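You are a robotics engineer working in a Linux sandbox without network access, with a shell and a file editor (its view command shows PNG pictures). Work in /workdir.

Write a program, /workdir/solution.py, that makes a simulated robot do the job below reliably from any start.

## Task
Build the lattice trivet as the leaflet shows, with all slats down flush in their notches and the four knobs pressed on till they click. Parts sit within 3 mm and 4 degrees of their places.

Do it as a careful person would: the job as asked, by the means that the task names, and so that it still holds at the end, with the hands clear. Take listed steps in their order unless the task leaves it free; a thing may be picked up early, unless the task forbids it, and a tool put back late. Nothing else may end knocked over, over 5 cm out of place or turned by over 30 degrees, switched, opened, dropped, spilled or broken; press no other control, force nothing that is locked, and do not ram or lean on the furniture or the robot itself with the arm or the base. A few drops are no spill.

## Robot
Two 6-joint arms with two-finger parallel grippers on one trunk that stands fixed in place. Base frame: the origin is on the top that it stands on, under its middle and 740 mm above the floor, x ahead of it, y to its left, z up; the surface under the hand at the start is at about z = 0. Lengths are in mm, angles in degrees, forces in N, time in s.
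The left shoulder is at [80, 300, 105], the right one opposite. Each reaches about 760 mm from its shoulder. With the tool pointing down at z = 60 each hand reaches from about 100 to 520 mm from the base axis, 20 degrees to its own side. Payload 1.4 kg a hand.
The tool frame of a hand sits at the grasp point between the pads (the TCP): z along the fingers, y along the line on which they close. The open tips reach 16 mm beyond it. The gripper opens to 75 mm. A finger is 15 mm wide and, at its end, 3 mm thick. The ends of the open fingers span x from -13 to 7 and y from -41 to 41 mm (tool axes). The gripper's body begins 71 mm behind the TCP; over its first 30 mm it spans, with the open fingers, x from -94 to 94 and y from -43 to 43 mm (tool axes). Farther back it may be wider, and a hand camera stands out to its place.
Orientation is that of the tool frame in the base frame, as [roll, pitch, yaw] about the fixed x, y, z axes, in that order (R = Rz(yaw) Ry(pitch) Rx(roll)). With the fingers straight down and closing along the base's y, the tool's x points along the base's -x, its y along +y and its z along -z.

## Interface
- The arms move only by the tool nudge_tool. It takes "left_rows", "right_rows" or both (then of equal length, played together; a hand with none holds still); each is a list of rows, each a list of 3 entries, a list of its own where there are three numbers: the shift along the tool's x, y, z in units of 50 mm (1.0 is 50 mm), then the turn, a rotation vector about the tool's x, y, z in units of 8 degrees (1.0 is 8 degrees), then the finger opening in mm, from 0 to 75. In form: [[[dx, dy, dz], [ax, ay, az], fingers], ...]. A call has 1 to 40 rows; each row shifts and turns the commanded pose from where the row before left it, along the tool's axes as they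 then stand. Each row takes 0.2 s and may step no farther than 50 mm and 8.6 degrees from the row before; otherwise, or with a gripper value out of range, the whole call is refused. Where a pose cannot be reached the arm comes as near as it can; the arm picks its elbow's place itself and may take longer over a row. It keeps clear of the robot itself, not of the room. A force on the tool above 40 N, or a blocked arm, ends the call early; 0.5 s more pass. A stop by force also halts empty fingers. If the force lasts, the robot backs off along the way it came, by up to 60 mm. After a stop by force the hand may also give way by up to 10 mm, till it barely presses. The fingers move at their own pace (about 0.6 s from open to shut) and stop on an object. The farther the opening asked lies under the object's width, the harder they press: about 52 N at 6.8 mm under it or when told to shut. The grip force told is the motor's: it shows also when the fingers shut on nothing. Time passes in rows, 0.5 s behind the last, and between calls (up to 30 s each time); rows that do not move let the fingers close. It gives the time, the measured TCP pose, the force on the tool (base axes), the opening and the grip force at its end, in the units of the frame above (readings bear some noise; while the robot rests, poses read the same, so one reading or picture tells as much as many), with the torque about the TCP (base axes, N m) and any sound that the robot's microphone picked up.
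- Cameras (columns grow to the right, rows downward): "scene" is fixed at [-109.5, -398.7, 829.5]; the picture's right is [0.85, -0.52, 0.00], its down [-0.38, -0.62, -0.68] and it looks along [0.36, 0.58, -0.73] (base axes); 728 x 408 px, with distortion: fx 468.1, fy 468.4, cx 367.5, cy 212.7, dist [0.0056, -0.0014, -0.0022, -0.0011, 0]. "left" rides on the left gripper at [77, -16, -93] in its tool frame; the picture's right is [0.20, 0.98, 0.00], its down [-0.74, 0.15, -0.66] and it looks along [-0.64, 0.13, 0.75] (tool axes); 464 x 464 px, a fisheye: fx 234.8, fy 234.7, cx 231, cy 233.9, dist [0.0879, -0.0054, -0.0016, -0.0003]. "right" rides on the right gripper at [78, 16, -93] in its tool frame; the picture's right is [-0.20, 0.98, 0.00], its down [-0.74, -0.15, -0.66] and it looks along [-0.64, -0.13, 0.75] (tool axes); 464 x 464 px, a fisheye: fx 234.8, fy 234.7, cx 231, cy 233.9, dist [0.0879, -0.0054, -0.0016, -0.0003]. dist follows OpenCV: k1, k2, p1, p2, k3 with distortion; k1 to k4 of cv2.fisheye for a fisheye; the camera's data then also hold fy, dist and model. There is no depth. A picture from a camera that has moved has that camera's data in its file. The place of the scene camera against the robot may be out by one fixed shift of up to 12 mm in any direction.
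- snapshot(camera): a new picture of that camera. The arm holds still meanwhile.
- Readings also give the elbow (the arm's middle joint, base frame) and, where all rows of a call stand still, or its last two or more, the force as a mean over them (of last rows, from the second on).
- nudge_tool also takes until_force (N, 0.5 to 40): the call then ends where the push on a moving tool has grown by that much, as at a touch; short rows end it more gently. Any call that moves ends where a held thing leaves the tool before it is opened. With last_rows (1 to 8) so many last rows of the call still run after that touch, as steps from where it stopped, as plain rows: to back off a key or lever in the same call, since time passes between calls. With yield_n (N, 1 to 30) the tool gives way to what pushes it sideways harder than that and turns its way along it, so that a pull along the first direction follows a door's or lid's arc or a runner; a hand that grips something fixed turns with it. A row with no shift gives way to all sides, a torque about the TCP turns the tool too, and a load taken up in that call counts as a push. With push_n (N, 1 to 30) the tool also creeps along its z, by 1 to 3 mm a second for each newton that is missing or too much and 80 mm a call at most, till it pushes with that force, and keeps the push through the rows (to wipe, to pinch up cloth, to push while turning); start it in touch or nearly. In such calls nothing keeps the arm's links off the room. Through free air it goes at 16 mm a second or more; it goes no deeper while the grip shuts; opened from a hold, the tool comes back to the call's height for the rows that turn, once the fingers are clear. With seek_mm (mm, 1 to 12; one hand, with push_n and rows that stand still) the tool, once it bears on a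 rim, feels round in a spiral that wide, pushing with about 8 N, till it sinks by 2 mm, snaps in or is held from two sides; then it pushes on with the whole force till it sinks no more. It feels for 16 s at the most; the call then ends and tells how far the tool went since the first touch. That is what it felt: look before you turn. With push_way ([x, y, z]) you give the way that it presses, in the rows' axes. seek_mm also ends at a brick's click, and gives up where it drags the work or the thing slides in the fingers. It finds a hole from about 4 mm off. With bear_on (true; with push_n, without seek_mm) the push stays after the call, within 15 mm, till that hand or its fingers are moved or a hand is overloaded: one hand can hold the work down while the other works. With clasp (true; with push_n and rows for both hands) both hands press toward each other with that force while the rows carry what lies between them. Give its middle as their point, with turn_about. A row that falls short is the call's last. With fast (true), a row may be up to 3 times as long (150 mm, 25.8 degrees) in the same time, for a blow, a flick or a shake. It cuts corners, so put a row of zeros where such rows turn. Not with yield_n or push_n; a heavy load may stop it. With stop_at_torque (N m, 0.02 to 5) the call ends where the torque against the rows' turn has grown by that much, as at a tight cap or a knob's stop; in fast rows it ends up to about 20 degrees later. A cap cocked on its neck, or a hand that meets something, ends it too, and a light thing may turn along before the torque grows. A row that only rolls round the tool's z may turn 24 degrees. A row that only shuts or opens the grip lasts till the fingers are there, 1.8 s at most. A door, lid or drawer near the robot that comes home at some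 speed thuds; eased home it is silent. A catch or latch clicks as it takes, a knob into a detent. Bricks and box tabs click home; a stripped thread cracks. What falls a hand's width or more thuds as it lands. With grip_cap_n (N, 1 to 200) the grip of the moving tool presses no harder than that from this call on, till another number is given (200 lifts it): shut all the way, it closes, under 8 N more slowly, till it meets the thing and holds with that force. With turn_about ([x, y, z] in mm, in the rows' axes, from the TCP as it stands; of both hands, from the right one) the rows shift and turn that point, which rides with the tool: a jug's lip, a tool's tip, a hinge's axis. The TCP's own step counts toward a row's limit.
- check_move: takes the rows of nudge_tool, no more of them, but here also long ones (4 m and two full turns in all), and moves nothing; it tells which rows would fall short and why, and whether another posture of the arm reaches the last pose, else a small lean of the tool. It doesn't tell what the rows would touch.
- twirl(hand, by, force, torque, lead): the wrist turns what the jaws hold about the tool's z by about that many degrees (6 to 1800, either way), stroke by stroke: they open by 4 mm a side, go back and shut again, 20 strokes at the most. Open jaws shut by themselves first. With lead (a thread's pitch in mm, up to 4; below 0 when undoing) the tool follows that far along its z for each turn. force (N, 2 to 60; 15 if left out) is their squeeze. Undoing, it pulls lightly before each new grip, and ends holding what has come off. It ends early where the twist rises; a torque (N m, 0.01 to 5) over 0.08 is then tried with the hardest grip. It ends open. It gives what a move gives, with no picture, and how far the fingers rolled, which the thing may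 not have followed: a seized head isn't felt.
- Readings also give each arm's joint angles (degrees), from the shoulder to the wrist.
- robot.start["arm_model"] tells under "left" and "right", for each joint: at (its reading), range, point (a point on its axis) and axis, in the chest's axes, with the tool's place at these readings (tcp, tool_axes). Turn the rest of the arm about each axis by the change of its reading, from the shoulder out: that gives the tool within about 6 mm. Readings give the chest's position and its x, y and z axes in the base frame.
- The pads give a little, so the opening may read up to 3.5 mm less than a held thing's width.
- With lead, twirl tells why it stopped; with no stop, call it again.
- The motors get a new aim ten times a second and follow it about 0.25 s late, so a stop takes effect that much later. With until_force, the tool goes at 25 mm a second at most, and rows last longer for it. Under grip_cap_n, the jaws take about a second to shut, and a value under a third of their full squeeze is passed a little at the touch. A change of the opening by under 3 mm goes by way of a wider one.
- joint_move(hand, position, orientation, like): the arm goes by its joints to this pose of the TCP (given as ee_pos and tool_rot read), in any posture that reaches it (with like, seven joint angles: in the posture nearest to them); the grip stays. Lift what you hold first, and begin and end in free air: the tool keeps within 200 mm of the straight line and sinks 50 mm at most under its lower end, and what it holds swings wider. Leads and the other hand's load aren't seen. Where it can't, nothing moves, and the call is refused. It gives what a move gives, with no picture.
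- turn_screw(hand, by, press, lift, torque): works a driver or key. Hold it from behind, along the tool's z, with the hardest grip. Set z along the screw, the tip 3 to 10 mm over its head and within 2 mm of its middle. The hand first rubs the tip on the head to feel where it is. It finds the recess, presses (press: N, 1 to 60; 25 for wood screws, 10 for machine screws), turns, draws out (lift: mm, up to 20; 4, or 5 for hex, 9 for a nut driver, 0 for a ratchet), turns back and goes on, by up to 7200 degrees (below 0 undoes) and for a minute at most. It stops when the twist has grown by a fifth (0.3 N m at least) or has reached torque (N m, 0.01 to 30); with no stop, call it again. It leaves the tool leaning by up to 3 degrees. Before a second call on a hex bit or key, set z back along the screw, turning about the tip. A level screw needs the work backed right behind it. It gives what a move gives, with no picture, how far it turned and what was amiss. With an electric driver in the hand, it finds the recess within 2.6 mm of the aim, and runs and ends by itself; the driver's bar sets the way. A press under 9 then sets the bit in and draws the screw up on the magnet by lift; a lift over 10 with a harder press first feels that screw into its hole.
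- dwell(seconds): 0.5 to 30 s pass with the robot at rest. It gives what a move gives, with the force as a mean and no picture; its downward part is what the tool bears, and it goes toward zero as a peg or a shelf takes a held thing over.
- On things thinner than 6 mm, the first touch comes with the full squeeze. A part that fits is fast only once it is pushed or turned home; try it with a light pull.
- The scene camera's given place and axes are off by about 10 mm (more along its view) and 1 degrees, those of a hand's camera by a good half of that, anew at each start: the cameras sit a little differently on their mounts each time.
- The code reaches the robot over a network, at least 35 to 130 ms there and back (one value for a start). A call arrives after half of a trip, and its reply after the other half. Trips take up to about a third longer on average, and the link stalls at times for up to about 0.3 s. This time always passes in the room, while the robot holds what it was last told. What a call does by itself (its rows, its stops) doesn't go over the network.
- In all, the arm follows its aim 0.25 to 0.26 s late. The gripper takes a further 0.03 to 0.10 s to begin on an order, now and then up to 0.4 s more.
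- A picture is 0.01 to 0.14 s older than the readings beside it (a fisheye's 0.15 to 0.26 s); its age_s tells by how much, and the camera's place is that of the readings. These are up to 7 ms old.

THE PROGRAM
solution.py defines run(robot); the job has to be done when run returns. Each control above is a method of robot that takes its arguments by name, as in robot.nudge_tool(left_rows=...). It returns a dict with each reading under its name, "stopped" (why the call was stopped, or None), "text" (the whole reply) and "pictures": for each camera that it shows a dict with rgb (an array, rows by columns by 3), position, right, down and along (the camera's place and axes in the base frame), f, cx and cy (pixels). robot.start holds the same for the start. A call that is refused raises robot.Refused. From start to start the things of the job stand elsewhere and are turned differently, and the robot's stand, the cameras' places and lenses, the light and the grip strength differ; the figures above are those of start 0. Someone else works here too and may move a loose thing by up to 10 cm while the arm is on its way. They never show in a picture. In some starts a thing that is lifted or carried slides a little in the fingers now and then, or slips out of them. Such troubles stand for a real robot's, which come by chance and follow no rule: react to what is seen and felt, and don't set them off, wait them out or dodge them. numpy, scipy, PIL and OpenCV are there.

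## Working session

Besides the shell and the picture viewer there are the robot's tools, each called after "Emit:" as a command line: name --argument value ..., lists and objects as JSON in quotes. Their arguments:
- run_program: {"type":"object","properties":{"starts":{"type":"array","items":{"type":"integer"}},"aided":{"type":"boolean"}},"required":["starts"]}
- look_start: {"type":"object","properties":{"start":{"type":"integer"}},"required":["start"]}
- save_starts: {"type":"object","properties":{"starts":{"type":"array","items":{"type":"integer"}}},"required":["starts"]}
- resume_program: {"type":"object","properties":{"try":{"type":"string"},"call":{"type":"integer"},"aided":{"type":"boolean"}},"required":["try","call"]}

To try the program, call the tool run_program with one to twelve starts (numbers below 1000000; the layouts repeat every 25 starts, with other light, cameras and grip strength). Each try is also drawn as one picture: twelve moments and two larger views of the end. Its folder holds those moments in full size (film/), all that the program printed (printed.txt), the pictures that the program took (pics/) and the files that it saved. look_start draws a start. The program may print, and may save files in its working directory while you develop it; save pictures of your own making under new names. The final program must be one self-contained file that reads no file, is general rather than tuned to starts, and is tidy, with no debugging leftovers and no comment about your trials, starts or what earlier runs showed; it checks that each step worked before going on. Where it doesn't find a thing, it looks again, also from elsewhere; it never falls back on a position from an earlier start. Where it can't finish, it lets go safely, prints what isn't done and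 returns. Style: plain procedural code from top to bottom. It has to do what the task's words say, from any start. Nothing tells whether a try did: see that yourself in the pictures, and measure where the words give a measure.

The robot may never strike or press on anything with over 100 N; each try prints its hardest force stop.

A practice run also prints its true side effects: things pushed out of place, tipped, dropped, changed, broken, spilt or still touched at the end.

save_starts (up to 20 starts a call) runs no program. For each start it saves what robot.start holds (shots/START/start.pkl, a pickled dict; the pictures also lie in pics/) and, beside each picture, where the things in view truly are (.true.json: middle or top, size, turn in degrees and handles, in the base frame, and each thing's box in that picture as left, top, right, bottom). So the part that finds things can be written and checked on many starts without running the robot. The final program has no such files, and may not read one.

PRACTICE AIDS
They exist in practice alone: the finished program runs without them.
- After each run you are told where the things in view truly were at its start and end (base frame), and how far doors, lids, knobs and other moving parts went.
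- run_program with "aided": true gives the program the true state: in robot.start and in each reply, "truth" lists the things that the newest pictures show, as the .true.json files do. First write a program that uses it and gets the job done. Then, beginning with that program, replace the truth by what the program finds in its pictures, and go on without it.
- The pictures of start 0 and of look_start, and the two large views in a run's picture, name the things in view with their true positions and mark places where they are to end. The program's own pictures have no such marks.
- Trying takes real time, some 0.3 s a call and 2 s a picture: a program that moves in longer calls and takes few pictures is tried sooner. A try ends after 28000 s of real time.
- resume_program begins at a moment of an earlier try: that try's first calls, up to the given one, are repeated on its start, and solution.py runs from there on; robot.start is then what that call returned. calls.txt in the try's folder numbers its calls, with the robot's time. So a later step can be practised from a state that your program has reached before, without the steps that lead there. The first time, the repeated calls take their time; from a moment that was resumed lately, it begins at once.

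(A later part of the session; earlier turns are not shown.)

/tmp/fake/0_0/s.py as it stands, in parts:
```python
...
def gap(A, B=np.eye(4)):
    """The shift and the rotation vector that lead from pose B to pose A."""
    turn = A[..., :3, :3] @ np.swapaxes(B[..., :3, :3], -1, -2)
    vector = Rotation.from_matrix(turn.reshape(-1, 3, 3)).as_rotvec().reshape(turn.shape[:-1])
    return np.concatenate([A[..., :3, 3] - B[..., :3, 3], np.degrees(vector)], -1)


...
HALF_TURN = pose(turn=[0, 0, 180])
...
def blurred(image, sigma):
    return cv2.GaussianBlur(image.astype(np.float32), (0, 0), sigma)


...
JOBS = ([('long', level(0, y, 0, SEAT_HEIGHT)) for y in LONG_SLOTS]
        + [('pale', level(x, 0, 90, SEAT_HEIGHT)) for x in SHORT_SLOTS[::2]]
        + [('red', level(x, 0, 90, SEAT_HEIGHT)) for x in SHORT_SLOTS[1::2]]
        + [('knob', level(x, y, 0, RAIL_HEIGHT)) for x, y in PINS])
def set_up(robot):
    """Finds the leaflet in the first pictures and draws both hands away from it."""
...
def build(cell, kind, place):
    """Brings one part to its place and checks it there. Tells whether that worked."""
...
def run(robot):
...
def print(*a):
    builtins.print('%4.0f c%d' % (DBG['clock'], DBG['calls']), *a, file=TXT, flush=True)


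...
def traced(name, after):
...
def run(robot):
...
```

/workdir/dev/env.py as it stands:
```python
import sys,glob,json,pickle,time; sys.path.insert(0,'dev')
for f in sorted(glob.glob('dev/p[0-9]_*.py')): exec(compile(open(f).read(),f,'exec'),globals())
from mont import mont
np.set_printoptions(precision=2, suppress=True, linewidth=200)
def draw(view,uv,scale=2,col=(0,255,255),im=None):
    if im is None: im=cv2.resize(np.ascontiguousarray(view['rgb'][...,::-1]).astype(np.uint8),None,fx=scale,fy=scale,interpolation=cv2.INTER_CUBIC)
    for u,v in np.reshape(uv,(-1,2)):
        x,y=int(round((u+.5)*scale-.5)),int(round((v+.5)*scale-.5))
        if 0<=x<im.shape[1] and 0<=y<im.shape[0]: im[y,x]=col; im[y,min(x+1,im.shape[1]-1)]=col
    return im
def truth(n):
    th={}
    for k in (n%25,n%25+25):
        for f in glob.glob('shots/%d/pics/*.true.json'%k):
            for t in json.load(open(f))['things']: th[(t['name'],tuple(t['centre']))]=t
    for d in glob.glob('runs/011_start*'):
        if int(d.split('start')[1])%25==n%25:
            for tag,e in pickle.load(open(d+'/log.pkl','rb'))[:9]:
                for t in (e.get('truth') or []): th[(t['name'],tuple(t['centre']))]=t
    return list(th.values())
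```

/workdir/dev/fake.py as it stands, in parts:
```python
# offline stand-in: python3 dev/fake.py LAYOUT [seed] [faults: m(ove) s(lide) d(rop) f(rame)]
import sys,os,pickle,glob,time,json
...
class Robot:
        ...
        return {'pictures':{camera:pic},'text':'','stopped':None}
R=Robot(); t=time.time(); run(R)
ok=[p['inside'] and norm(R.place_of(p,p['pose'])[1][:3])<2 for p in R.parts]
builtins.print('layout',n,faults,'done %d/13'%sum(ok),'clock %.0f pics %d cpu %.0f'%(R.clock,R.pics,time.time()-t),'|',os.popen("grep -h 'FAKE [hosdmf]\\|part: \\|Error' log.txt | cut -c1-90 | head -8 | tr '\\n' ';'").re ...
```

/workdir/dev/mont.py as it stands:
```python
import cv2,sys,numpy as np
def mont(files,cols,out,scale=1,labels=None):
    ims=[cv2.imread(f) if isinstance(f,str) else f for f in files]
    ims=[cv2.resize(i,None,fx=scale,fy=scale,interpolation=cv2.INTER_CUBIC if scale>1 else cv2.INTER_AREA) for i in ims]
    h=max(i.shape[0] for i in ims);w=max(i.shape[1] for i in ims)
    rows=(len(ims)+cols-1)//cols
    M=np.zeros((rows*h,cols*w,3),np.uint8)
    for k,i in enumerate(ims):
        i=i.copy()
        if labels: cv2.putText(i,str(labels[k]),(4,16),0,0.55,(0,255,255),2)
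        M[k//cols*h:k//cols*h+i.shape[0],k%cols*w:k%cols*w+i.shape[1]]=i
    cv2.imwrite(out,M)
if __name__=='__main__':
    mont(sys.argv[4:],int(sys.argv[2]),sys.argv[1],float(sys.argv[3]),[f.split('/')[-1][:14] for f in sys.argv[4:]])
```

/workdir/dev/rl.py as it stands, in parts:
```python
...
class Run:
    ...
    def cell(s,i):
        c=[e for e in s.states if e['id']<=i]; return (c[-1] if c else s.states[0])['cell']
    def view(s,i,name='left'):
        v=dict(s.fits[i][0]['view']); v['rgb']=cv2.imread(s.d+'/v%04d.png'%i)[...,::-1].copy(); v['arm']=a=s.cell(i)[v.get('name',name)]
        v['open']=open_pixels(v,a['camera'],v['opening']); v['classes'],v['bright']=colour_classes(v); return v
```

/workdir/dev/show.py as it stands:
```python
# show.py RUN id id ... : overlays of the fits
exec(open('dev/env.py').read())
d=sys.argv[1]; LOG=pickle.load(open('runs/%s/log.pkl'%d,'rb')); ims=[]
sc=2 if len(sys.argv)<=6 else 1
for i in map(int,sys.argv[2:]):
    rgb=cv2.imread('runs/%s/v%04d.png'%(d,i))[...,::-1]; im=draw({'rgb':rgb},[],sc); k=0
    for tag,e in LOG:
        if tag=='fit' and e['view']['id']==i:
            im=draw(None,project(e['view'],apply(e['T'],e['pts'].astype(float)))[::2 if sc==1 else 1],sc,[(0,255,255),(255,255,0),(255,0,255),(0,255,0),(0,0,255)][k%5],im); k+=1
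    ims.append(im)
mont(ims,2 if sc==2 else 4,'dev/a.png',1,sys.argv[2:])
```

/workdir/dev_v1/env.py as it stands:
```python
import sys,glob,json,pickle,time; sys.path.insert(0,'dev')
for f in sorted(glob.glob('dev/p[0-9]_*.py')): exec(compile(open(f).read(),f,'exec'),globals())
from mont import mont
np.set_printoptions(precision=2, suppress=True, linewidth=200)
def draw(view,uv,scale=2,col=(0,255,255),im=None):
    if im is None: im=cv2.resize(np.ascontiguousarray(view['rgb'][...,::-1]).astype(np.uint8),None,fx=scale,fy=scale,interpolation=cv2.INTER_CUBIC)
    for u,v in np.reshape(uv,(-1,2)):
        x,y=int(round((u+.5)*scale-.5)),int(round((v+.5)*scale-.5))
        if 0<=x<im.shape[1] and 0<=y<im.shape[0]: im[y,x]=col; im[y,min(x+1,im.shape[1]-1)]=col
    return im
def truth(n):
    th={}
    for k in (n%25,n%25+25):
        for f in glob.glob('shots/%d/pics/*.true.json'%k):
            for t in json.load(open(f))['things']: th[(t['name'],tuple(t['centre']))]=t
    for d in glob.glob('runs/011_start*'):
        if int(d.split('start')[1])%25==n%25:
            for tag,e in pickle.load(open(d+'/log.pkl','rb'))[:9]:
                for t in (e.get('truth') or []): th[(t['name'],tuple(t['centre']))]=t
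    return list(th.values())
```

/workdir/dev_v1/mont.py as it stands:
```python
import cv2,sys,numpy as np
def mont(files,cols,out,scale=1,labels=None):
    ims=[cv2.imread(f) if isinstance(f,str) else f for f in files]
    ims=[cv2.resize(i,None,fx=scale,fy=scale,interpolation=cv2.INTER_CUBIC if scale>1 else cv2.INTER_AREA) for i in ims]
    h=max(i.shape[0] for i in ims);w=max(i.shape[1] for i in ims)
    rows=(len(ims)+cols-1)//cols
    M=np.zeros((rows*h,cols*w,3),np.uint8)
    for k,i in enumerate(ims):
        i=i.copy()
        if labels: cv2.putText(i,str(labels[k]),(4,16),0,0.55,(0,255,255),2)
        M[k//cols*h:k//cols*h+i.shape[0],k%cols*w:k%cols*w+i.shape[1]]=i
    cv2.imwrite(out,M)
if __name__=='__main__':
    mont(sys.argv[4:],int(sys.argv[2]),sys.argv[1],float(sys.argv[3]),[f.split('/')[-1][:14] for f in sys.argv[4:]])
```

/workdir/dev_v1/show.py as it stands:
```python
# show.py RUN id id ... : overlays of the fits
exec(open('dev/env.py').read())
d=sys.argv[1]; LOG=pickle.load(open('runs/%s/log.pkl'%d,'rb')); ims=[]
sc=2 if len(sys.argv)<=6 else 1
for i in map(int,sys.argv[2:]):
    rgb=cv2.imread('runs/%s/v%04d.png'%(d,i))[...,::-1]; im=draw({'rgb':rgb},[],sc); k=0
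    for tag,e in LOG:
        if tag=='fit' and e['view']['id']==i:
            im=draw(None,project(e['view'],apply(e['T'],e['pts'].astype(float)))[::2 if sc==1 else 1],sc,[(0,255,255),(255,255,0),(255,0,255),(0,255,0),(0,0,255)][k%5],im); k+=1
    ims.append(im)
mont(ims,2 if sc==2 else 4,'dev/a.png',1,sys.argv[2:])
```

```bash
cd /workdir; grep -v 'move\|colour' /tmp/fake/5_0/log.txt | grep -A36 'PLAN pale' | head -120 | cut -c1-190; grep -B8 -A3 'part: ' /tmp/fake/1_0/log.txt | cut -c1-200
```

```text
 397 c244 PLAN pale left (268,-90,0) x-35/l-5 cost 9 True cpu 0.0
 402 c247    parts p(268,-88,2)0.99 p(232,-130,0)0.92 p(265,-168,0)0.88 r(250,-40,175)0.92 r(342,-255,0)0.65 k(368,365,0)1.28 k(432,408,0)1.26 k(368,305,0)1.25 k(470,442,0)1.24 cpu 0.6
 402 c247 PLAN pale left (268,-88,2) x-35/l-5 cost 4 True cpu 0.0
 402 c247       fit v247 n372 hits 364 share 0.98 [ 0.18  0.44 -0.99  0.66 -0.32 -0.06]
 404 c249       fit v249 n372 hits 339 share 0.96 [ 0.29  0.89 -1.7   1.34  0.11 -0.19]
 407 c251 FAKE gripped at [-36.94   0.95  14.78]
 411 c252 TAKEN pale 11.3 [-0.34  0.   -0.3   0.    0.04 -0.  ]
 416 c256       fit v256 n372 hits 109 share 0.84 [-0.68  0.06  1.39 -0.1   0.57 -0.17]
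 416 c256       fit v256 n372 hits 107 share 0.82 [ 0.6   0.06 -0.12 -0.08 -1.11 -0.14]
 416 c256       fit v256 n2431 hits 1282 share 0.77 [ 0.42  0.48  0.67 -0.    0.07 -0.03]
 416 c256       fit v256 n2431 hits 1286 share 0.78 [ 0.42  0.48 -1.33  0.    0.07 -0.02]
 416 c256   MISS [ 0.05  0.57 43.35 -0.15  0.17 -0.33] frame (283,129,-81) load [-37.81  -0.22  24.94   0.11  -5.6    0.17]
 419 c258       fit v258 n372 hits 111 share 0.86 [ 0.04 -0.01  0.46 -0.08 -0.2  -0.22]
 419 c258       fit v258 n372 hits 111 share 0.87 [ 0.06 -0.13 -0.51 -0.08 -0.41 -0.28]
 419 c258       fit v258 n2344 hits 1052 share 0.77 [-0.19 -0.14  0.56 -0.09  0.04 -0.  ]
 419 c258       fit v258 n2344 hits 1052 share 0.77 [-0.19  1.36 -1.44 -0.1   0.03 -0.01]
 419 c258   MISS [-0.28  0.03 25.57  0.09 -0.14  0.04] frame (282,130,-81) load [-37.77  -0.16  24.61   0.09  -5.41   0.22]
 422 c259   HEIGHT 12.6
 424 c261       fit v261 n372 hits 104 share 0.81 [-0.04 -0.04  0.17 -0.06 -0.01 -0.23]
 424 c261       fit v261 n372 hits 103 share 0.79 [ 1.23  0.05 -0.39 -0.1  -1.45 -0.13]
 424 c261       fit v261 n2312 hits 812 share 0.77 [-0.04  0.06  0.48 -0.04  0.1   0.06]
 424 c261       fit v261 n2312 hits 811 share 0.77 [-0.04  0.06 -1.52 -0.03  0.1   0.06]
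 424 c261   MISS [0.34 0.46 9.46 0.15 0.   0.08] frame (282,130,-81) load [-37.72  -0.13  24.45   0.07  -5.39   0.22]
 430 c263       fit v263 n372 hits 104 share 0.81 [ 0.01 -0.04  0.08 -0.06 -0.04 -0.23]
 430 c263       fit v263 n372 hits 102 share 0.78 [ 1.14  0.15  0.39 -0.13 -1.12 -0.07]
 430 c263       fit v263 n2312 hits 801 share 0.76 [-0.02 -0.02  0.56 -0.11  0.03  0.01]
 430 c263       fit v263 n2312 hits 796 share 0.75 [-0.02 -0.02 -1.43 -0.11  0.03  0.01]
 430 c263   MISS [ 0.47  0.46  9.54  0.13 -0.11  0.07] frame (282,130,-81) load [-37.72  -0.13  24.4    0.07  -5.35   0.22]
 435 c267       fit v267 n2416 hits 1225 share 0.69 [ 0.02  0.15  0.69 -0.03  0.07 -0.03]
 435 c267       fit v267 n2416 hits 1227 share 0.70 [ 0.02  0.15 -1.31 -0.02  0.07 -0.03]
 435 c267       fit v267 n308 hits 203 share 0.68 [ 1.54  0.92  2.88 -0.08  0.28  0.  ]
 435 c267       fit v267 n299 hits 217 share 0.77 [ 0.82  0.29 -0.32  0.09 -0.6   0.19]
 435 c267 PLACED pale [2.8  0.29 9.63 0.09 3.4  0.19]
 441 c271 FAKE gripped at [-33.41   0.02  20.52]
 445 c272 TAKEN pale 11.3 [ 0.95 -0.    0.8  -0.    0.16  0.  ]
 448 c276       fit v276 n372 hits 77 share 0.61 [ 0.02  0.2  -2.21  0.01 -1.55 -0.01]
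 448 c276       fit v276 n372 hits 99 share 0.77 [ 0.9   0.17 -0.32  0.02 -2.5  -0.13]
 448 c276       fit v276 n2463 hits 1205 share 0.76 [ 0.16 -0.04  0.6  -0.08  0.02 -0.04]
 448 c276       fit v276 n2463 hits 1212 share 0.77 [ 0.17 -0.04 -1.4  -0.08  0.03 -0.04]
--
 597 c375 PLAN pale left (268,340,40) x-35/l0 cost 1 True cpu 0.0
 599 c378    parts p(270,342,40)0.99 p(232,-130,0)0.92 p(265,-168,0)0.88 r(250,-40,175)0.92 r(342,-255,0)0.65 k(432,408,0)1.26 k(368,365,0)1.26 k(368,302,0)1.25 k(470,442,0)1.24 cpu 0.8
 599 c378 PLAN pale left (270,342,40) x-35/l0 cost 1 True cpu 0.0
 599 c378       fit v378 n372 hits 345 share 0.97 [ 1.39  1.07 -2.21  1.4   0.02 -0.01]
 602 c380       fit v380 n372 hits 302 share 0.97 [ 0.98  0.98  0.12  1.17 -0.01  0.05]
 605 c382 FAKE gripped at [-36.57   0.31  14.85]
 609 c383 TAKEN pale 11.3 [-0.45 -0.   -0.32 -0.   -0.21  0.  ]
 613 c387       fit v387 n372 hits 69 share 0.56 [ 0.86  0.59 -0.58  0.37 -0.33 -0.35]
 613 c387       fit v387 n372 hits 92 share 0.74 [-0.26  0.17 -0.61 -0.12 -0.87 -0.08]
 613 c387       fit v387 n2459 hits 1185 share 0.76 [-0.04  0.04  0.62 -0.1   0.02  0.01]
 613 c387       fit v387 n2459 hits 1188 share 0.76 [-0.04  0.04 -1.38 -0.1   0.02  0.01]
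 613 c387   MISS [-1.58  0.72 42.06  0.07  0.94 -0.08] frame (283,130,-81) load [-36.58  -0.27  25.2    0.12  -0.92   0.07]
 616 c389       fit v389 n372 hits 97 share 0.78 [ 0.27  0.07  0.39 -0.14 -0.53 -0.17]
 616 c389       fit v389 n372 hits 77 share 0.64 [ 0.44 -0.05 -0.67  0.34 -1.6  -0.66]
 616 c389       fit v389 n2413 hits 985 share 0.75 [-0.08 -0.16  0.47 -0.08  0.11 -0.04]
 616 c389       fit v389 n2413 hits 985 share 0.75 [ 1.42  1.34 -1.53 -0.08  0.1  -0.04]
 616 c389   MISS [ 0.13 -0.12 24.91 -0.05 -0.38 -0.14] frame (282,130,-81) load [-36.62  -0.24  25.15   0.14  -0.39   0.17]
 618 c390   HEIGHT 11.7
 621 c392       fit v392 n372 hits 83 share 0.66 [ 0.16  0.02  0.37 -0.14 -0.33 -0.21]
 621 c392       fit v392 n372 hits 83 share 0.65 [ 0.44  0.32 -1.46 -0.1   0.02  0.14]
 621 c392       fit v392 n2337 hits 770 share 0.78 [ 0.03  0.02  0.54 -0.13 -0.01  0.02]
 621 c392       fit v392 n2337 hits 768 share 0.78 [ 0.04  0.01 -1.45 -0.13 -0.01  0.02]
 621 c392   MISS [-0.18  0.09  9.12  0.16 -0.56 -0.  ] frame (282,130,-81) load [-36.63  -0.21  24.99   0.14  -0.07   0.21]
 626 c394       fit v394 n372 hits 89 share 0.72 [-0.04 -0.    0.18 -0.1  -0.05 -0.22]
 626 c394       fit v394 n372 hits 74 share 0.62 [ 0.23 -0.11 -0.1   0.06 -1.   -0.36]
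 626 c394       fit v394 n2339 hits 772 share 0.78 [ 0.04  0.07  0.36 -0.19  0.01  0.03]
 626 c394       fit v394 n2339 hits 768 share 0.77 [ 0.04  0.07 -1.64 -0.19  0.01  0.03]
 626 c394   MISS [ 0.55 -0.04  9.33 -0.01 -0.36  0.06] frame (283,130,-81) load [-36.57  -0.19  24.84   0.1   -0.02   0.22]
 632 c398       fit v398 n2445 hits 1148 share 0.69 [-0.07  0.16  0.51 -0.05  0.02 -0.01]
 632 c398       fit v398 n2445 hits 1146 share 0.69 [-0.07  0.15 -1.48 -0.06  0.02 -0.01]
 632 c398       fit v398 n300 hits 150 share 0.58 [ 0.22  0.74  1.89 -0.11  0.11  0.03]
 632 c398       fit v398 n310 hits 222 share 0.84 [-1.24  0.18 -0.34  0.03 -0.25  0.12]
 632 c398 PLACED pale [-1.25  0.18  9.7   0.03  1.75  0.12]
 637 c402 FAKE gripped at [-36.94  -0.13  18.79]
 641 c403 TAKEN pale 11.3 [ 0.97 -0.    0.31  0.    0.18  0.  ]
 644 c407       fit v407 n372 hits 92 share 0.73 [ 0.65  0.1  -1.02  0.02 -0.87 -0.09]
 644 c407       fit v407 n372 hits 80 share 0.67 [ 0.74  0.22 -1.98  0.45 -2.74 -0.74]
 644 c407       fit v407 n2463 hits 1203 share 0.77 [ 0.11 -0.18  0.56 -0.05  0.05 -0.04]
 644 c407       fit v407 n2463 hits 1205 share 0.77 [ 0.11  1.31 -1.43 -0.05  0.05 -0.04]
--
 758 c484 PLAN pale left (255,330,40) x-35/l0 cost 1 True cpu 0.0
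 761 c487    parts p(258,332,40)0.99 p(232,-130,0)0.92 p(265,-168,0)0.88 r(250,-40,175)0.92 r(342,-255,0)0.65 k(432,408,0)1.26 k(368,365,0)1.26 k(470,442,0)1.24 k(368,302,0)1.23 cpu 0.7
 761 c487 PLAN pale left (258,332,40) x-35/l0 cost 1 True cpu 0.0
 761 c487       fit v487 n372 hits 348 share 0.97 [ 0.13  1.12 -1.79  1.46 -0.06  0.07]
 763 c489       fit v489 n372 hits 312 share 0.99 [ 0.03  0.98 -0.23  1.14  0.08 -0.05]
 766 c491 FAKE gripped at [-38.52   0.61  14.78]
 770 c492 TAKEN pale 11.3 [-1.3   0.   -0.5  -0.   -0.31 -0.  ]
 775 c496       fit v496 n372 hits 94 share 0.77 [-0.27  0.12  1.02 -0.12  0.46 -0.17]
 775 c496       fit v496 n372 hits 71 share 0.60 [ 1.15  0.22 -2.42  0.4  -3.17 -0.8 ]
 775 c496       fit v496 n2459 hits 1199 share 0.77 [ 0.03  0.04  0.65 -0.03  0.04 -0.03]
 775 c496       fit v496 n2459 hits 1202 share 0.78 [ 0.03  0.04 -1.34 -0.03  0.05 -0.03]
 775 c496   MISS [-0.69  0.68 41.76 -0.05  0.54 -0.31] frame (283,130,-81) load [-38.59  -0.29  25.38   0.12  -0.15   0.17]
 777 c498       fit v498 n372 hits 98 share 0.80 [-0.06  0.02  0.42 -0.15 -0.01 -0.2 ]
 777 c498       fit v498 n372 hits 59 share 0.49 [ 0.7   0.23 -0.87  0.33 -2.1  -0.53]
 777 c498       fit v498 n2413 hits 1006 share 0.77 [-0.05 -0.14  0.57 -0.09  0.01  0.01]
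 777 c498       fit v498 n2413 hits 1003 share 0.77 [-0.04 -0.14 -1.42 -0.09  0.01  0.01]
 777 c498   MISS [ 0.65 -0.94 25.41 -0.16 -0.14 -0.15] frame (282,130,-81) load [-38.53  -0.21  24.97   0.15  -0.15   0.2 ]
 780 c500       fit v500 n372 hits 99 share 0.81 [ 0.01 -0.01  0.21 -0.16 -0.06 -0.2 ]
 780 c500       fit v500 n372 hits 93 share 0.75 [ 0.79  0.11 -0.43 -0.15 -1.36 -0.11]
 780 c500       fit v500 n2416 hits 914 share 0.74 [-0.03  0.    0.61 -0.03  0.05  0.02]
 780 c500       fit v500 n2416 hits 912 share 0.74 [-0.03  0.   -1.39 -0.03  0.05  0.02]
 780 c500   MISS [-0.82  1.31 24.46  0.19  0.16 -0.07] frame (282,130,-81) load [-38.51  -0.19  24.8    0.16  -0.09   0.2 ]
 783 c502       fit v502 n372 hits 100 share 0.83 [-0.01 -0.    0.03 -0.13 -0.01 -0.2 ]
 783 c502       fit v502 n372 hits 65 share 0.55 [ 0.43  0.06 -0.61  0.26 -1.51 -0.41]
 783 c502       fit v502 n2413 hits 981 share 0.75 [ 0.04  0.02  0.57 -0.08  0.07 -0.02]
 783 c502       fit v502 n2413 hits 981 share 0.75 [ 0.03  0.02 -1.43 -0.07  0.07 -0.02]
 783 c502   MISS [ 1.05 -0.4  25.31 -0.11 -0.1   0.05] frame (283,130,-81) load [-38.5   -0.19  24.77   0.13  -0.08   0.2 ]
 786 c503   HEIGHT 12.0
 788 c505       fit v505 n372 hits 91 share 0.75 [ 0.02  0.    0.   -0.1  -0.01 -0.21]
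 788 c505       fit v505 n372 hits 71 share 0.61 [ 0.4   0.01 -1.6   0.36 -2.21 -0.92]
 788 c505       fit v505 n2337 hits 781 share 0.79 [ 0.02 -0.04  0.5  -0.16  0.02 -0.  ]
 788 c505       fit v505 n2337 hits 776 share 0.78 [ 0.03 -0.04 -1.5  -0.17  0.02 -0.01]
 788 c505   MISS [ 1.12 -0.04  9.15 -0.02 -0.19  0.05] frame (282,130,-81) load [-38.51  -0.18  24.77   0.1   -0.07   0.21]
 793 c507       fit v507 n372 hits 95 share 0.79 [ 0.07  0.03 -0.01 -0.08 -0.12 -0.21]
 793 c507       fit v507 n372 hits 93 share 0.76 [ 0.65  0.27 -1.55 -0.1  -0.26  0.06]
 793 c507       fit v507 n2337 hits 777 share 0.79 [-0.05 -0.04  0.4  -0.22 -0.    0.04]
 793 c507       fit v507 n2337 hits 777 share 0.79 [-0.06 -0.04 -1.59 -0.21  0.    0.04]
 793 c507   MISS [-0.83  0.51  9.19  0.23  0.03  0.  ] frame (282,130,-81) load [-38.53  -0.21  24.87   0.08   0.05   0.21]
 799 c511       fit v511 n2443 hits 1128 share 0.70 [ 0.01  0.14  0.54 -0.07  0.04  0.01]
 230 c155       fit v155 n482 hits 63 share 0.76 [-1.06  0.67  0.76 -0.15  0.08  0.46]
 234 c156    move 8 z31 miss [ 1.03  0.03  0.03  0.1  -0.2  -0.15] F [0, 0, 0.0] w 11.3
 236 c157    move 5 z19 miss [ 0.29  0.04  4.82  0.03 -0.12 -0.15] F [0, 0, np.float64(4.4)] w 11.3
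 236 c158 FAKE released at height 0.0
 240 c159    move 6 z70 miss [-0.42  0.03 -0.48  0.04  0.15 -0.12] F [0, 0, 0] w 28.0
 240 c160    parts p(210,32,135)1.08 p(212,-38,128)1.02 p(108,5,135)0.94 r(220,68,132)1.10 r(172,-160,138)0.69 k(610,330,0)1.21 k(580,290,0)1.12 k(710,338,0)1.06 k(545,235,0)1.02 cpu 1.0
 240 c160 PUT (292,362,45)
 240 c160 plan_fetch TROUBLE no long part is in sight and within reach
 240 c160 long part: no long part is in sight and within reach
 241 c162    parts l(290,360,45)0.50 p(210,32,135)1.08 p(212,-38,128)1.02 p(108,5,135)0.94 r(220,68,132)1.10 r(172,-160,138)0.69 k(610,330,0)1.21 k(580,290,0)1.12 k(710,338,0)1.06 k(545,235,0)1.01 cpu
 246 c164    move 19 z150 miss [ 0.25 -0.61  0.47  0.05  0.15 -0.21] F [0, 0, 0] w 75.0
 250 c167    move 9 z150 miss [-1.17  0.02  0.47  0.11  0.11 -0.01] F [0, 0, 0] w 75.0
--
 516 c341    parts k(612,330,0)1.25 k(712,338,0)1.22 k(580,292,0)1.12 cpu 0.1
 516 c341 PLAN knob left (580,292,120) x0/l15 cost 32 True cpu 0.5
 516 c341       fit v341 n72 hits 72 share 1.00 [ 0.47  0.05 -1.76 -0.    0.    0.  ]
 516 c341       colour knob 0.93 seen 1.00
 518 c342    move 5 z46 miss [ 0.74  3.95 -0.66  0.13 -0.1   0.43] F [0, 0, 0] w 38.0
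 518 c343       fit v343 n72 hits 72 share 1.00 [-0.17 -0.05  0.02  0.   -0.    0.  ]
 518 c343       colour knob 0.15 seen 1.00
 518 c343 take TROUBLE the knob part has gone
 518 c343 knob part: the knob part has gone
 522 c345    move 4 z83 miss [-0.13  3.81 -0.59  0.04  0.07  0.37] F [0, 0, 0] w 54.0
 522 c346    parts k(612,330,0)1.25 k(712,338,0)1.23 k(580,292,0)1.13 cpu 0.1
 522 c346 PLAN knob left (580,292,120) x0/l15 cost 32 True cpu 0.6
--
 524 c349    parts k(612,330,0)1.26 k(712,338,0)1.22 k(580,292,0)1.12 cpu 0.1
 524 c349 PLAN knob left (580,292,120) x0/l15 cost 32 True cpu 0.6
 524 c349       fit v349 n72 hits 72 share 1.00 [ 0.48  0.1  -2.08 -0.    0.    0.  ]
 524 c349       colour knob 0.93 seen 1.00
 527 c350    move 6 z45 miss [ 0.1   3.98 -0.04  0.08 -0.02  0.4 ] F [0, 0, 0] w 38.0
 527 c351       fit v351 n72 hits 72 share 1.00 [-0.02  0.    0.21 -0.   -0.    0.  ]
 527 c351       colour knob 0.38 seen 1.00
 527 c351 take TROUBLE the knob part has gone
 527 c351 knob part: the knob part has gone
 531 c353    move 4 z83 miss [ 0.14  4.05  0.22  0.08 -0.02  0.4 ] F [0, 0, 0] w 54.0
 531 c354    parts k(612,330,0)1.26 k(712,338,0)1.22 k(580,292,0)1.13 cpu 0.1
 531 c354 PLAN knob left (580,292,120) x0/l15 cost 32 True cpu 0.5
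--
 612 c400       fit v400 n72 hits 39 share 1.00 [-0.08  0.01 -0.09 -0.   -0.    0.  ]
 615 c401    move 9 z31 miss [-0.93 -1.32 -0.9  -0.05  0.17 -0.19] F [0, 0, 0.0] w 21.3
 618 c402    move 5 z18 miss [ 1.57 -0.64  1.71  0.02 -0.45 -0.36] F [0, 0, np.float64(0.3)] w 21.3
 618 c403 FAKE released at height 0.0
 622 c404    move 6 z76 miss [-0.69 -1.3  -0.55 -0.07  0.08 -0.29] F [0, 0, 0] w 38.0
 622 c405    parts k(615,290,0)0.74 k(598,268,0)0.58 cpu 0.1
 622 c405 PUT (495,369,-9)
 622 c405 plan_fetch TROUBLE no knob part is in sight and within reach
 622 c405 knob part: no knob part is in sight and within reach
 623 c407    parts k(615,290,0)0.74 k(598,268,0)0.57 cpu 0.1
 629 c409    move 23 z150 miss [-1.38 -0.93 -1.25 -0.35  0.06  0.31] F [0, 0, 0] w 75.0
 633 c412    move 9 z150 miss [-0.64 -0.31 -1.25 -0.28  0.23  0.01] F [0, 0, 0] w 75.0
```

```bash
cd /workdir; grep 'PLACED long\|MISS\|BUILT\|KNOWN\|PLAN long' /tmp/fake/5_0/log.txt | head -44 | cut -c1-170; cat > /tmp/t.py <<'EOF'
exec(open('dev/env.py').read())
for n in range(0,40,3):
    s=pickle.load(open('shots/%d/start.pkl'%n,'rb')); out=[]
    for c in('left','right'):
        p=s['pictures'][c]; light=np.log(blurred(p['rgb'],.6)+4); hue=light[...,::2]-light[...,1:2]
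        rr=np.hypot(*(np.indices((464,464))-232))<220
        t=rr&(hue[...,0]<.2)&(hue[...,1]<-.1)&(light[...,1]>3.5)
        w=rr&(light[...,1]>5)&(hue[...,1]>np.median(hue[t][:,1])+.17)&(hue[...,0]<.2)
        out.append('%s table %s p15 %.2f white %s n%d'%(c,np.median(hue[t],0),np.percentile(hue[t][:,1],15),np.median(hue[w],0) if w.any() else '',w.sum()))
    print(n,*out)
EOF
python3 /tmp/t.py
```

```text
  47 c31 KNOWN left [ 0.13 -0.22 -0.16  0.42  2.19  0.6  -0.06 -0.02 -0.17] cam [-3.14  5.73  3.61 -0.22 -0.3   0.02] frame (282,129,-81) leaflet (474,130,-1) cpu 14.2
  47 c31 PLAN long left (270,438,85) x-19/l0 cost 3 True cpu 0.0
  54 c34 PLAN long left (272,442,82) x-19/l0 cost 1 True cpu 0.0
  71 c43   MISS [ 0.48  0.58 42.45  0.77  1.11  0.56] frame (282,130,-81) load [-22.71   0.66  20.68  -0.45  -0.93  -0.47]
  74 c45   MISS [-1.04 -0.7  26.   -0.08  1.1   0.41] frame (282,130,-81) load [-22.27   0.64  19.23  -0.55  -1.95  -0.84]
  77 c47   MISS [ 0.18 -0.32 24.83 -0.02  0.13  0.13] frame (282,130,-81) load [-22.26   0.62  19.42  -0.57  -2.2   -0.87]
  82 c50   MISS [ 0.94 -0.09  3.22 -0.09 -0.53  0.28] frame (282,130,-81) load [-22.49   0.61  19.9   -0.45  -1.78  -0.72]
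  88 c52   MISS [ 0.93  0.21  3.44  0.15 -0.13  0.2 ] frame (282,130,-81) load [-22.43   0.68  19.72  -0.54  -1.88  -0.66]
  91 c54   MISS [ 0.66  0.21  3.34  0.17 -0.15  0.2 ] frame (282,130,-81) load [-22.41   0.68  19.79  -0.54  -1.88  -0.66]
  94 c56   MISS [0.26 0.2  3.32 0.17 0.04 0.2 ] frame (282,130,-81) load [-22.45   0.7   19.74  -0.55  -2.04  -0.66]
  98 c59 PLACED long [2.61 0.16 0.31 0.16 0.94 0.03]
 110 c68   MISS [ 0.08  0.3  41.62  0.43 -1.23 -0.1 ] frame (282,130,-81) load [-20.28   0.09  22.09   0.04   0.95   0.  ]
 113 c70   MISS [ 0.05 -0.92 24.75 -0.    0.39 -0.09] frame (282,130,-81) load [-20.39   0.02  22.48   0.05   0.57  -0.06]
 116 c72   MISS [-0.1  -0.   25.1  -0.04  0.21 -0.02] frame (282,130,-81) load [-20.41   0.06  22.43  -0.05   0.37  -0.07]
 121 c75   MISS [-0.51 -0.18  0.33  0.19  0.28  0.  ] frame (282,130,-81) load [-20.3    0.13  22.04  -0.17   0.2   -0.1 ]
 125 c77   MISS [-0.61  0.18  1.45  0.59  0.58  0.06] frame (282,130,-81) load [-20.11   0.28  21.4   -0.44  -0.32  -0.17]
 128 c79   MISS [ 0.88  0.19  0.29 -0.37 -0.98 -0.15] frame (282,130,-81) load [-20.41   0.01  22.46   0.14   0.8   -0.01]
 131 c81   MISS [ 0.23  0.19  1.54  0.53  0.34 -0.03] frame (282,130,-81) load [-20.18   0.22  21.64  -0.33   0.32  -0.08]
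 135 c84 PLACED long [ 0.43  0.13  0.22  0.15  0.18 -0.04]
 135 c84 BUILT long
 135 c84 PLAN long left (198,430,95) x-19/l0 cost 3 True cpu 0.0
 142 c87 PLAN long left (198,428,92) x-19/l0 cost 1 True cpu 0.0
 160 c96   MISS [-0.65 -0.31 45.17  1.58  1.69  0.46] frame (282,130,-81) load [-21.9    0.95  18.85  -0.6   -1.51  -0.64]
 163 c98   MISS [-0.48 -0.   25.07  0.08  0.34  0.4 ] frame (282,130,-81) load [-21.76   0.94  18.51  -0.6   -1.87  -0.75]
 166 c100   MISS [ 0.37  0.37 26.06  0.23  0.09 -0.26] frame (282,130,-81) load [-21.73   0.93  18.49  -0.61  -1.9   -0.76]
 168 c102   MISS [-0.04 -0.28 24.45 -0.15  0.08  0.41] frame (282,130,-81) load [-21.79   0.93  18.58  -0.62  -1.93  -0.75]
 171 c104   MISS [-0.28  0.84 26.12  0.07 -0.17 -0.06] frame (282,130,-81) load [-21.75   0.95  18.5   -0.61  -1.89  -0.74]
 174 c106   MISS [-0.32  0.84 26.07 -0.01 -0.05 -0.05] frame (282,130,-81) load [-21.73   0.94  18.52  -0.61  -1.9   -0.75]
 176 c108   MISS [-0.41  0.75 29.62  0.06 -0.09 -0.04] frame (282,130,-81) load [-21.76   0.93  18.53  -0.61  -1.93  -0.76]
 179 c110   MISS [-0.19 -0.81 26.02 -0.06  0.13 -0.07] frame (282,130,-81) load [-21.77   0.93  18.54  -0.61  -1.91  -0.75]
 182 c112   MISS [-0.54  0.02 23.95 -0.02  0.03  0.41] frame (282,130,-81) load [-21.75   0.94  18.5   -0.62  -1.89  -0.75]
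 185 c114   MISS [ 0.15  0.64 26.09 -0.02 -0.1  -0.09] frame (282,130,-81) load [-21.73   0.93  18.5   -0.61  -1.93  -0.76]
 190 c117   MISS [-0.38 -0.01  6.01 -0.38 -0.4   0.37] frame (282,130,-81) load [-21.86   0.86  18.76  -0.43  -1.4   -0.73]
 195 c119   MISS [-0.33 -0.72  6.04 -0.18 -0.07  0.16] frame (282,130,-81) load [-21.94   0.97  18.84  -0.52  -1.17  -0.51]
 201 c123 PLACED long [ 2.79 -0.    0.73  0.29  0.19  0.03]
 214 c132   MISS [ 1.52 -1.17 39.98  0.3  -0.5   0.07] frame (282,130,-81) load [-22.06   0.05  21.55   0.09   0.37  -0.44]
 217 c134   MISS [ 0.59  0.42 24.77  0.02 -0.13 -0.29] frame (282,130,-81) load [-22.     0.04  21.49   0.13   0.45  -0.44]
 220 c136   MISS [-0.89 -0.92 24.1  -0.17  0.1  -0.05] frame (282,130,-81) load [-22.     0.04  21.43   0.11   0.49  -0.45]
 223 c138   MISS [ 0.05 -0.16 25.2  -0.01 -0.11  0.  ] frame (282,130,-81) load [-22.     0.05  21.38   0.11   0.49  -0.44]
 228 c141   MISS [-0.1  -0.32  0.2  -0.08 -0.09 -0.13] frame (282,130,-81) load [-22.02   0.09  21.5    0.06   0.59  -0.36]
 232 c144 PLACED long [-0.37 -0.16  0.06  0.22  0.18  0.01]
 232 c144 BUILT long
 232 c144 PLAN long left (328,422,90) x-19/l0 cost 3 True cpu 0.0
 239 c147 PLAN long left (330,420,90) x-19/l0 cost 2 True cpu 0.0
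0 left table [-0.02 -0.3 ] p15 -0.32 white [ 0.08 -0.08] n9775 right table [-0.04 -0.32] p15 -0.34 white [ 0.04 -0.09] n2937
3 left table [-0.01 -0.32] p15 -0.33 white [ 0.05 -0.11] n1779 right table [ 0.02 -0.33] p15 -0.34 white [ 0.12 -0.1 ] n1841
6 left table [ 0.01 -0.29] p15 -0.30 white [ 0.11 -0.03] n2764 right table [ 0.09 -0.32] p15 -0.34 white [0.1  0.04] n137
9 left table [ 0.   -0.34] p15 -0.35 white [0.02 0.02] n12362 right table [ 0.01 -0.32] p15 -0.38 white [ 0.04 -0.13] n2853
12 left table [-0.02 -0.28] p15 -0.30 white [0.01 0.01] n9529 right table [ 0.01 -0.32] p15 -0.34 white [0.05 0.  ] n1321
15 left table [ 0.02 -0.33] p15 -0.34 white [ 0.07 -0.02] n5342 right table [-0.03 -0.29] p15 -0.31 white [-0.02  0.08] n115
18 left table [-0.01 -0.32] p15 -0.33 white [0.02 0.01] n4557 right table [ 0.  -0.3] p15 -0.32 white [ 0.07 -0.05] n8827
21 left table [ 0.   -0.31] p15 -0.33 white [ 0.05 -0.03] n15068 right table [-0.03 -0.31] p15 -0.32 white [0.   0.02] n368
24 left table [-0.02 -0.29] p15 -0.31 white [0.02 0.  ] n1187 right table [-0.01 -0.28] p15 -0.30 white [ 0.04 -0.02] n6413
27 left table [ 0.01 -0.28] p15 -0.31 white [ 0.03 -0.  ] n3421 right table [ 0.07 -0.34] p15 -0.35 white [ 0.   -0.02] n8764
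30 left table [ 0.02 -0.29] p15 -0.30 white [ 0.1  -0.04] n1537 right table [-0.08 -0.22] p15 -0.24 white [0.   0.02] n930
33 left table [-0.04 -0.29] p15 -0.30 white [-0.01  0.  ] n14771 right table [-0.06 -0.28] p15 -0.30 white [-0.07  0.07] n3
36 left table [ 0.06 -0.33] p15 -0.34 white [ 0.08 -0.01] n10627 right table [ 0.03 -0.31] p15 -0.32 white [0.04 0.06] n238
39 left table [ 0.04 -0.33] p15 -0.35 white [ 0.14 -0.1 ] n1643 right table [-0.01 -0.3 ] p15 -0.32 white  n0
```

```bash
cd /workdir; cat > /tmp/t.py <<'EOF'
import re
s=open('dev/fake.py').read()
s=s.replace("R=Robot(); t=time.time(); run(R)","""R=Robot(); t=time.time()
def _true_err(kind,T,view):
    a=R.arms[view['arm']['name']]; Tt=a['tp']@a['camera']@inv(view['pose'])@T
    c=[gap(inv(p['pose']@h)@Tt) for p in R.parts if p['kind']==kind for h in (np.eye(4),HALF_TURN)]
    m=min(c,key=lambda m:norm(m)); return m*([1]*3+[kind!='knob']*3)
traced('measure',lambda r,view,kind,*a: r is not None and print('  TRUE measure',_true_err(kind,r,view)))
traced('see_load',lambda r,view: print('  TRUE load',_true_err(view['arm']['load']['kind'],r,view)))
traced('see_placed',lambda r,cell,view,kind,place: r is not None and print('  TRUE placed',_true_err(kind,r[0],view)))
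traced('survey',lambda r,cell,arm: print('  TRUE errors',R.arms[arm['name']]['errors'],'camera err',gap(arm['camera'],R.arms[arm['name']]['camera']),'frame err',gap(cell['frame'],R.frame)))
if os.environ.get('JOBS'): JOBS_ALL=JOBS; _run=lambda robot:[build(c,*j) for c in [set_up(robot)] for j in eval(os.environ['JOBS'])]
run(R)""")
open('dev/fake.py','w').write(s)
EOF
python3 /tmp/t.py; export OMP_NUM_THREADS=1 OPENBLAS_NUM_THREADS=1; JOBS='JOBS[:2]' python3 dev/fake.py 5; grep 'TRUE\|KNOWN\|TAKEN\|gripped' /tmp/fake/5_0/log.txt | cut -c1-200; ln -sfn /tmp/fake/5_0 runs/f5;  python3 dev/show.py f5 36 43
```

```text
layout 5  done 2/13 clock 232 pics 48 cpu 52 | 
  47 c31 KNOWN left [ 0.13 -0.22 -0.16  0.42  2.19  0.6  -0.06 -0.02 -0.17] cam [-3.14  5.73  3.61 -0.22 -0.3   0.02] frame (282,129,-81) leaflet (474,130,-1) cpu 14.0
  47 c31   TRUE errors [-0.24 -0.53 -0.1   0.25  2.04  0.2  -0.11 -0.24  0.22] camera err [ 0.33  0.84 -0.4   0.23 -0.1   0.29] frame err [-0.56 -1.54  0.    0.    0.   -0.3 ]
  54 c34   TRUE measure [-0.18 -0.1   0.15  0.39  0.14 -0.03]
  57 c36   TRUE measure [-2.02 -0.2   2.67  1.19  0.54  0.02]
  59 c38 FAKE gripped at [23.93  0.25 14.68]
  63 c39 TAKEN long 11.3 [-0.54  0.   -0.27 -0.   -0.19 -0.  ]
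  71 c43   TRUE load [-1.6  -0.3   2.87  2.36  1.6   0.04]
  74 c45   TRUE load [-2.34 -0.14  3.95  2.47  2.62  0.43]
  77 c47   TRUE load [-2.45 -0.1   3.67  2.49  2.87  0.46]
  82 c50   TRUE load [-2.09 -0.17  3.33  2.37  2.45  0.3 ]
  88 c52   TRUE load [-2.18 -0.24  3.47  2.46  2.55  0.25]
  91 c54   TRUE load [-2.2  -0.23  3.41  2.46  2.55  0.24]
  94 c56   TRUE load [-2.22 -0.25  3.4   2.47  2.71  0.24]
  98 c59   TRUE placed [-0.08 -0.13  0.31  0.16  0.91  0.02]
 103 c63 FAKE gripped at [20.57 -0.35 13.01]
 107 c64 TAKEN long 11.3 [ 1.06 -0.    0.29 -0.    0.22  0.  ]
 110 c68   TRUE load [ 0.04 -0.17  0.54  0.08 -0.31 -0.11]
 113 c70   TRUE load [-0.   -0.09  0.01  0.07  0.08 -0.05]
 116 c72   TRUE load [-0.07 -0.08 -0.01  0.18  0.27 -0.03]
 121 c75   TRUE load [-0.24 -0.09  0.33  0.3   0.45 -0.01]
 125 c77   TRUE load [-0.62 -0.13  0.78  0.56  0.97  0.07]
 128 c79   TRUE load [ 0.1  -0.12  0.12 -0.01 -0.16 -0.09]
 131 c81   TRUE load [-0.31 -0.14  0.77  0.45  0.33 -0.03]
 135 c84   TRUE placed [-0.11 -0.16  0.14  0.18  0.16 -0.04]
 142 c87   TRUE measure [-1.6  -0.18  2.    0.76  0.34  0.01]
 144 c89   TRUE measure [-2.46 -0.29  3.91  1.67  0.78  0.03]
 147 c91 FAKE gripped at [24.    0.59 16.39]
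 151 c92 TAKEN long 11.3 [-0.11  0.    0.18 -0.    0.01 -0.  ]
 160 c96   TRUE load [-2.65 -0.49  6.15  3.66  2.31  0.3 ]
 163 c98   TRUE load [-2.88 -0.45  6.38  3.66  2.66  0.42]
 166 c100   TRUE load [-2.92 -0.43  6.38  3.67  2.69  0.43]
 168 c102   TRUE load [-2.88 -0.43  6.28  3.68  2.72  0.42]
 171 c104   TRUE load [-2.91 -0.47  6.37  3.67  2.69  0.41]
 174 c106   TRUE load [-2.94 -0.44  6.35  3.67  2.7   0.43]
 176 c108   TRUE load [-2.91 -0.43  6.33  3.67  2.72  0.44]
 179 c110   TRUE load [-2.9  -0.43  6.33  3.67  2.71  0.43]
 182 c112   TRUE load [-2.91 -0.44  6.37  3.68  2.69  0.42]
 185 c114   TRUE load [-2.94 -0.44  6.36  3.67  2.72  0.43]
 190 c117   TRUE load [-2.65 -0.44  6.29  3.49  2.2   0.39]
 195 c119   TRUE load [-2.49 -0.6   6.28  3.57  1.97  0.16]
 201 c123   TRUE placed [-1.5  -0.13  0.88  0.08  0.14  0.  ]
 207 c127 FAKE gripped at [22.1  -0.05 12.11]
 211 c128 TAKEN long 11.3 [ 0.97  0.   -0.87  0.    0.21 -0.  ]
 214 c132   TRUE load [ 0.21 -0.2   0.24 -0.15 -0.44 -0.13]
 217 c134   TRUE load [ 0.18 -0.2   0.33 -0.19 -0.52 -0.13]
 220 c136   TRUE load [ 0.2  -0.2   0.42 -0.17 -0.56 -0.12]
 223 c138   TRUE load [ 0.19 -0.21  0.46 -0.17 -0.56 -0.13]
 228 c141   TRUE load [ 0.25 -0.26  0.38 -0.12 -0.66 -0.21]
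 232 c144   TRUE placed [-0.03 -0.15  0.21 -0.01  0.14 -0.03]
```

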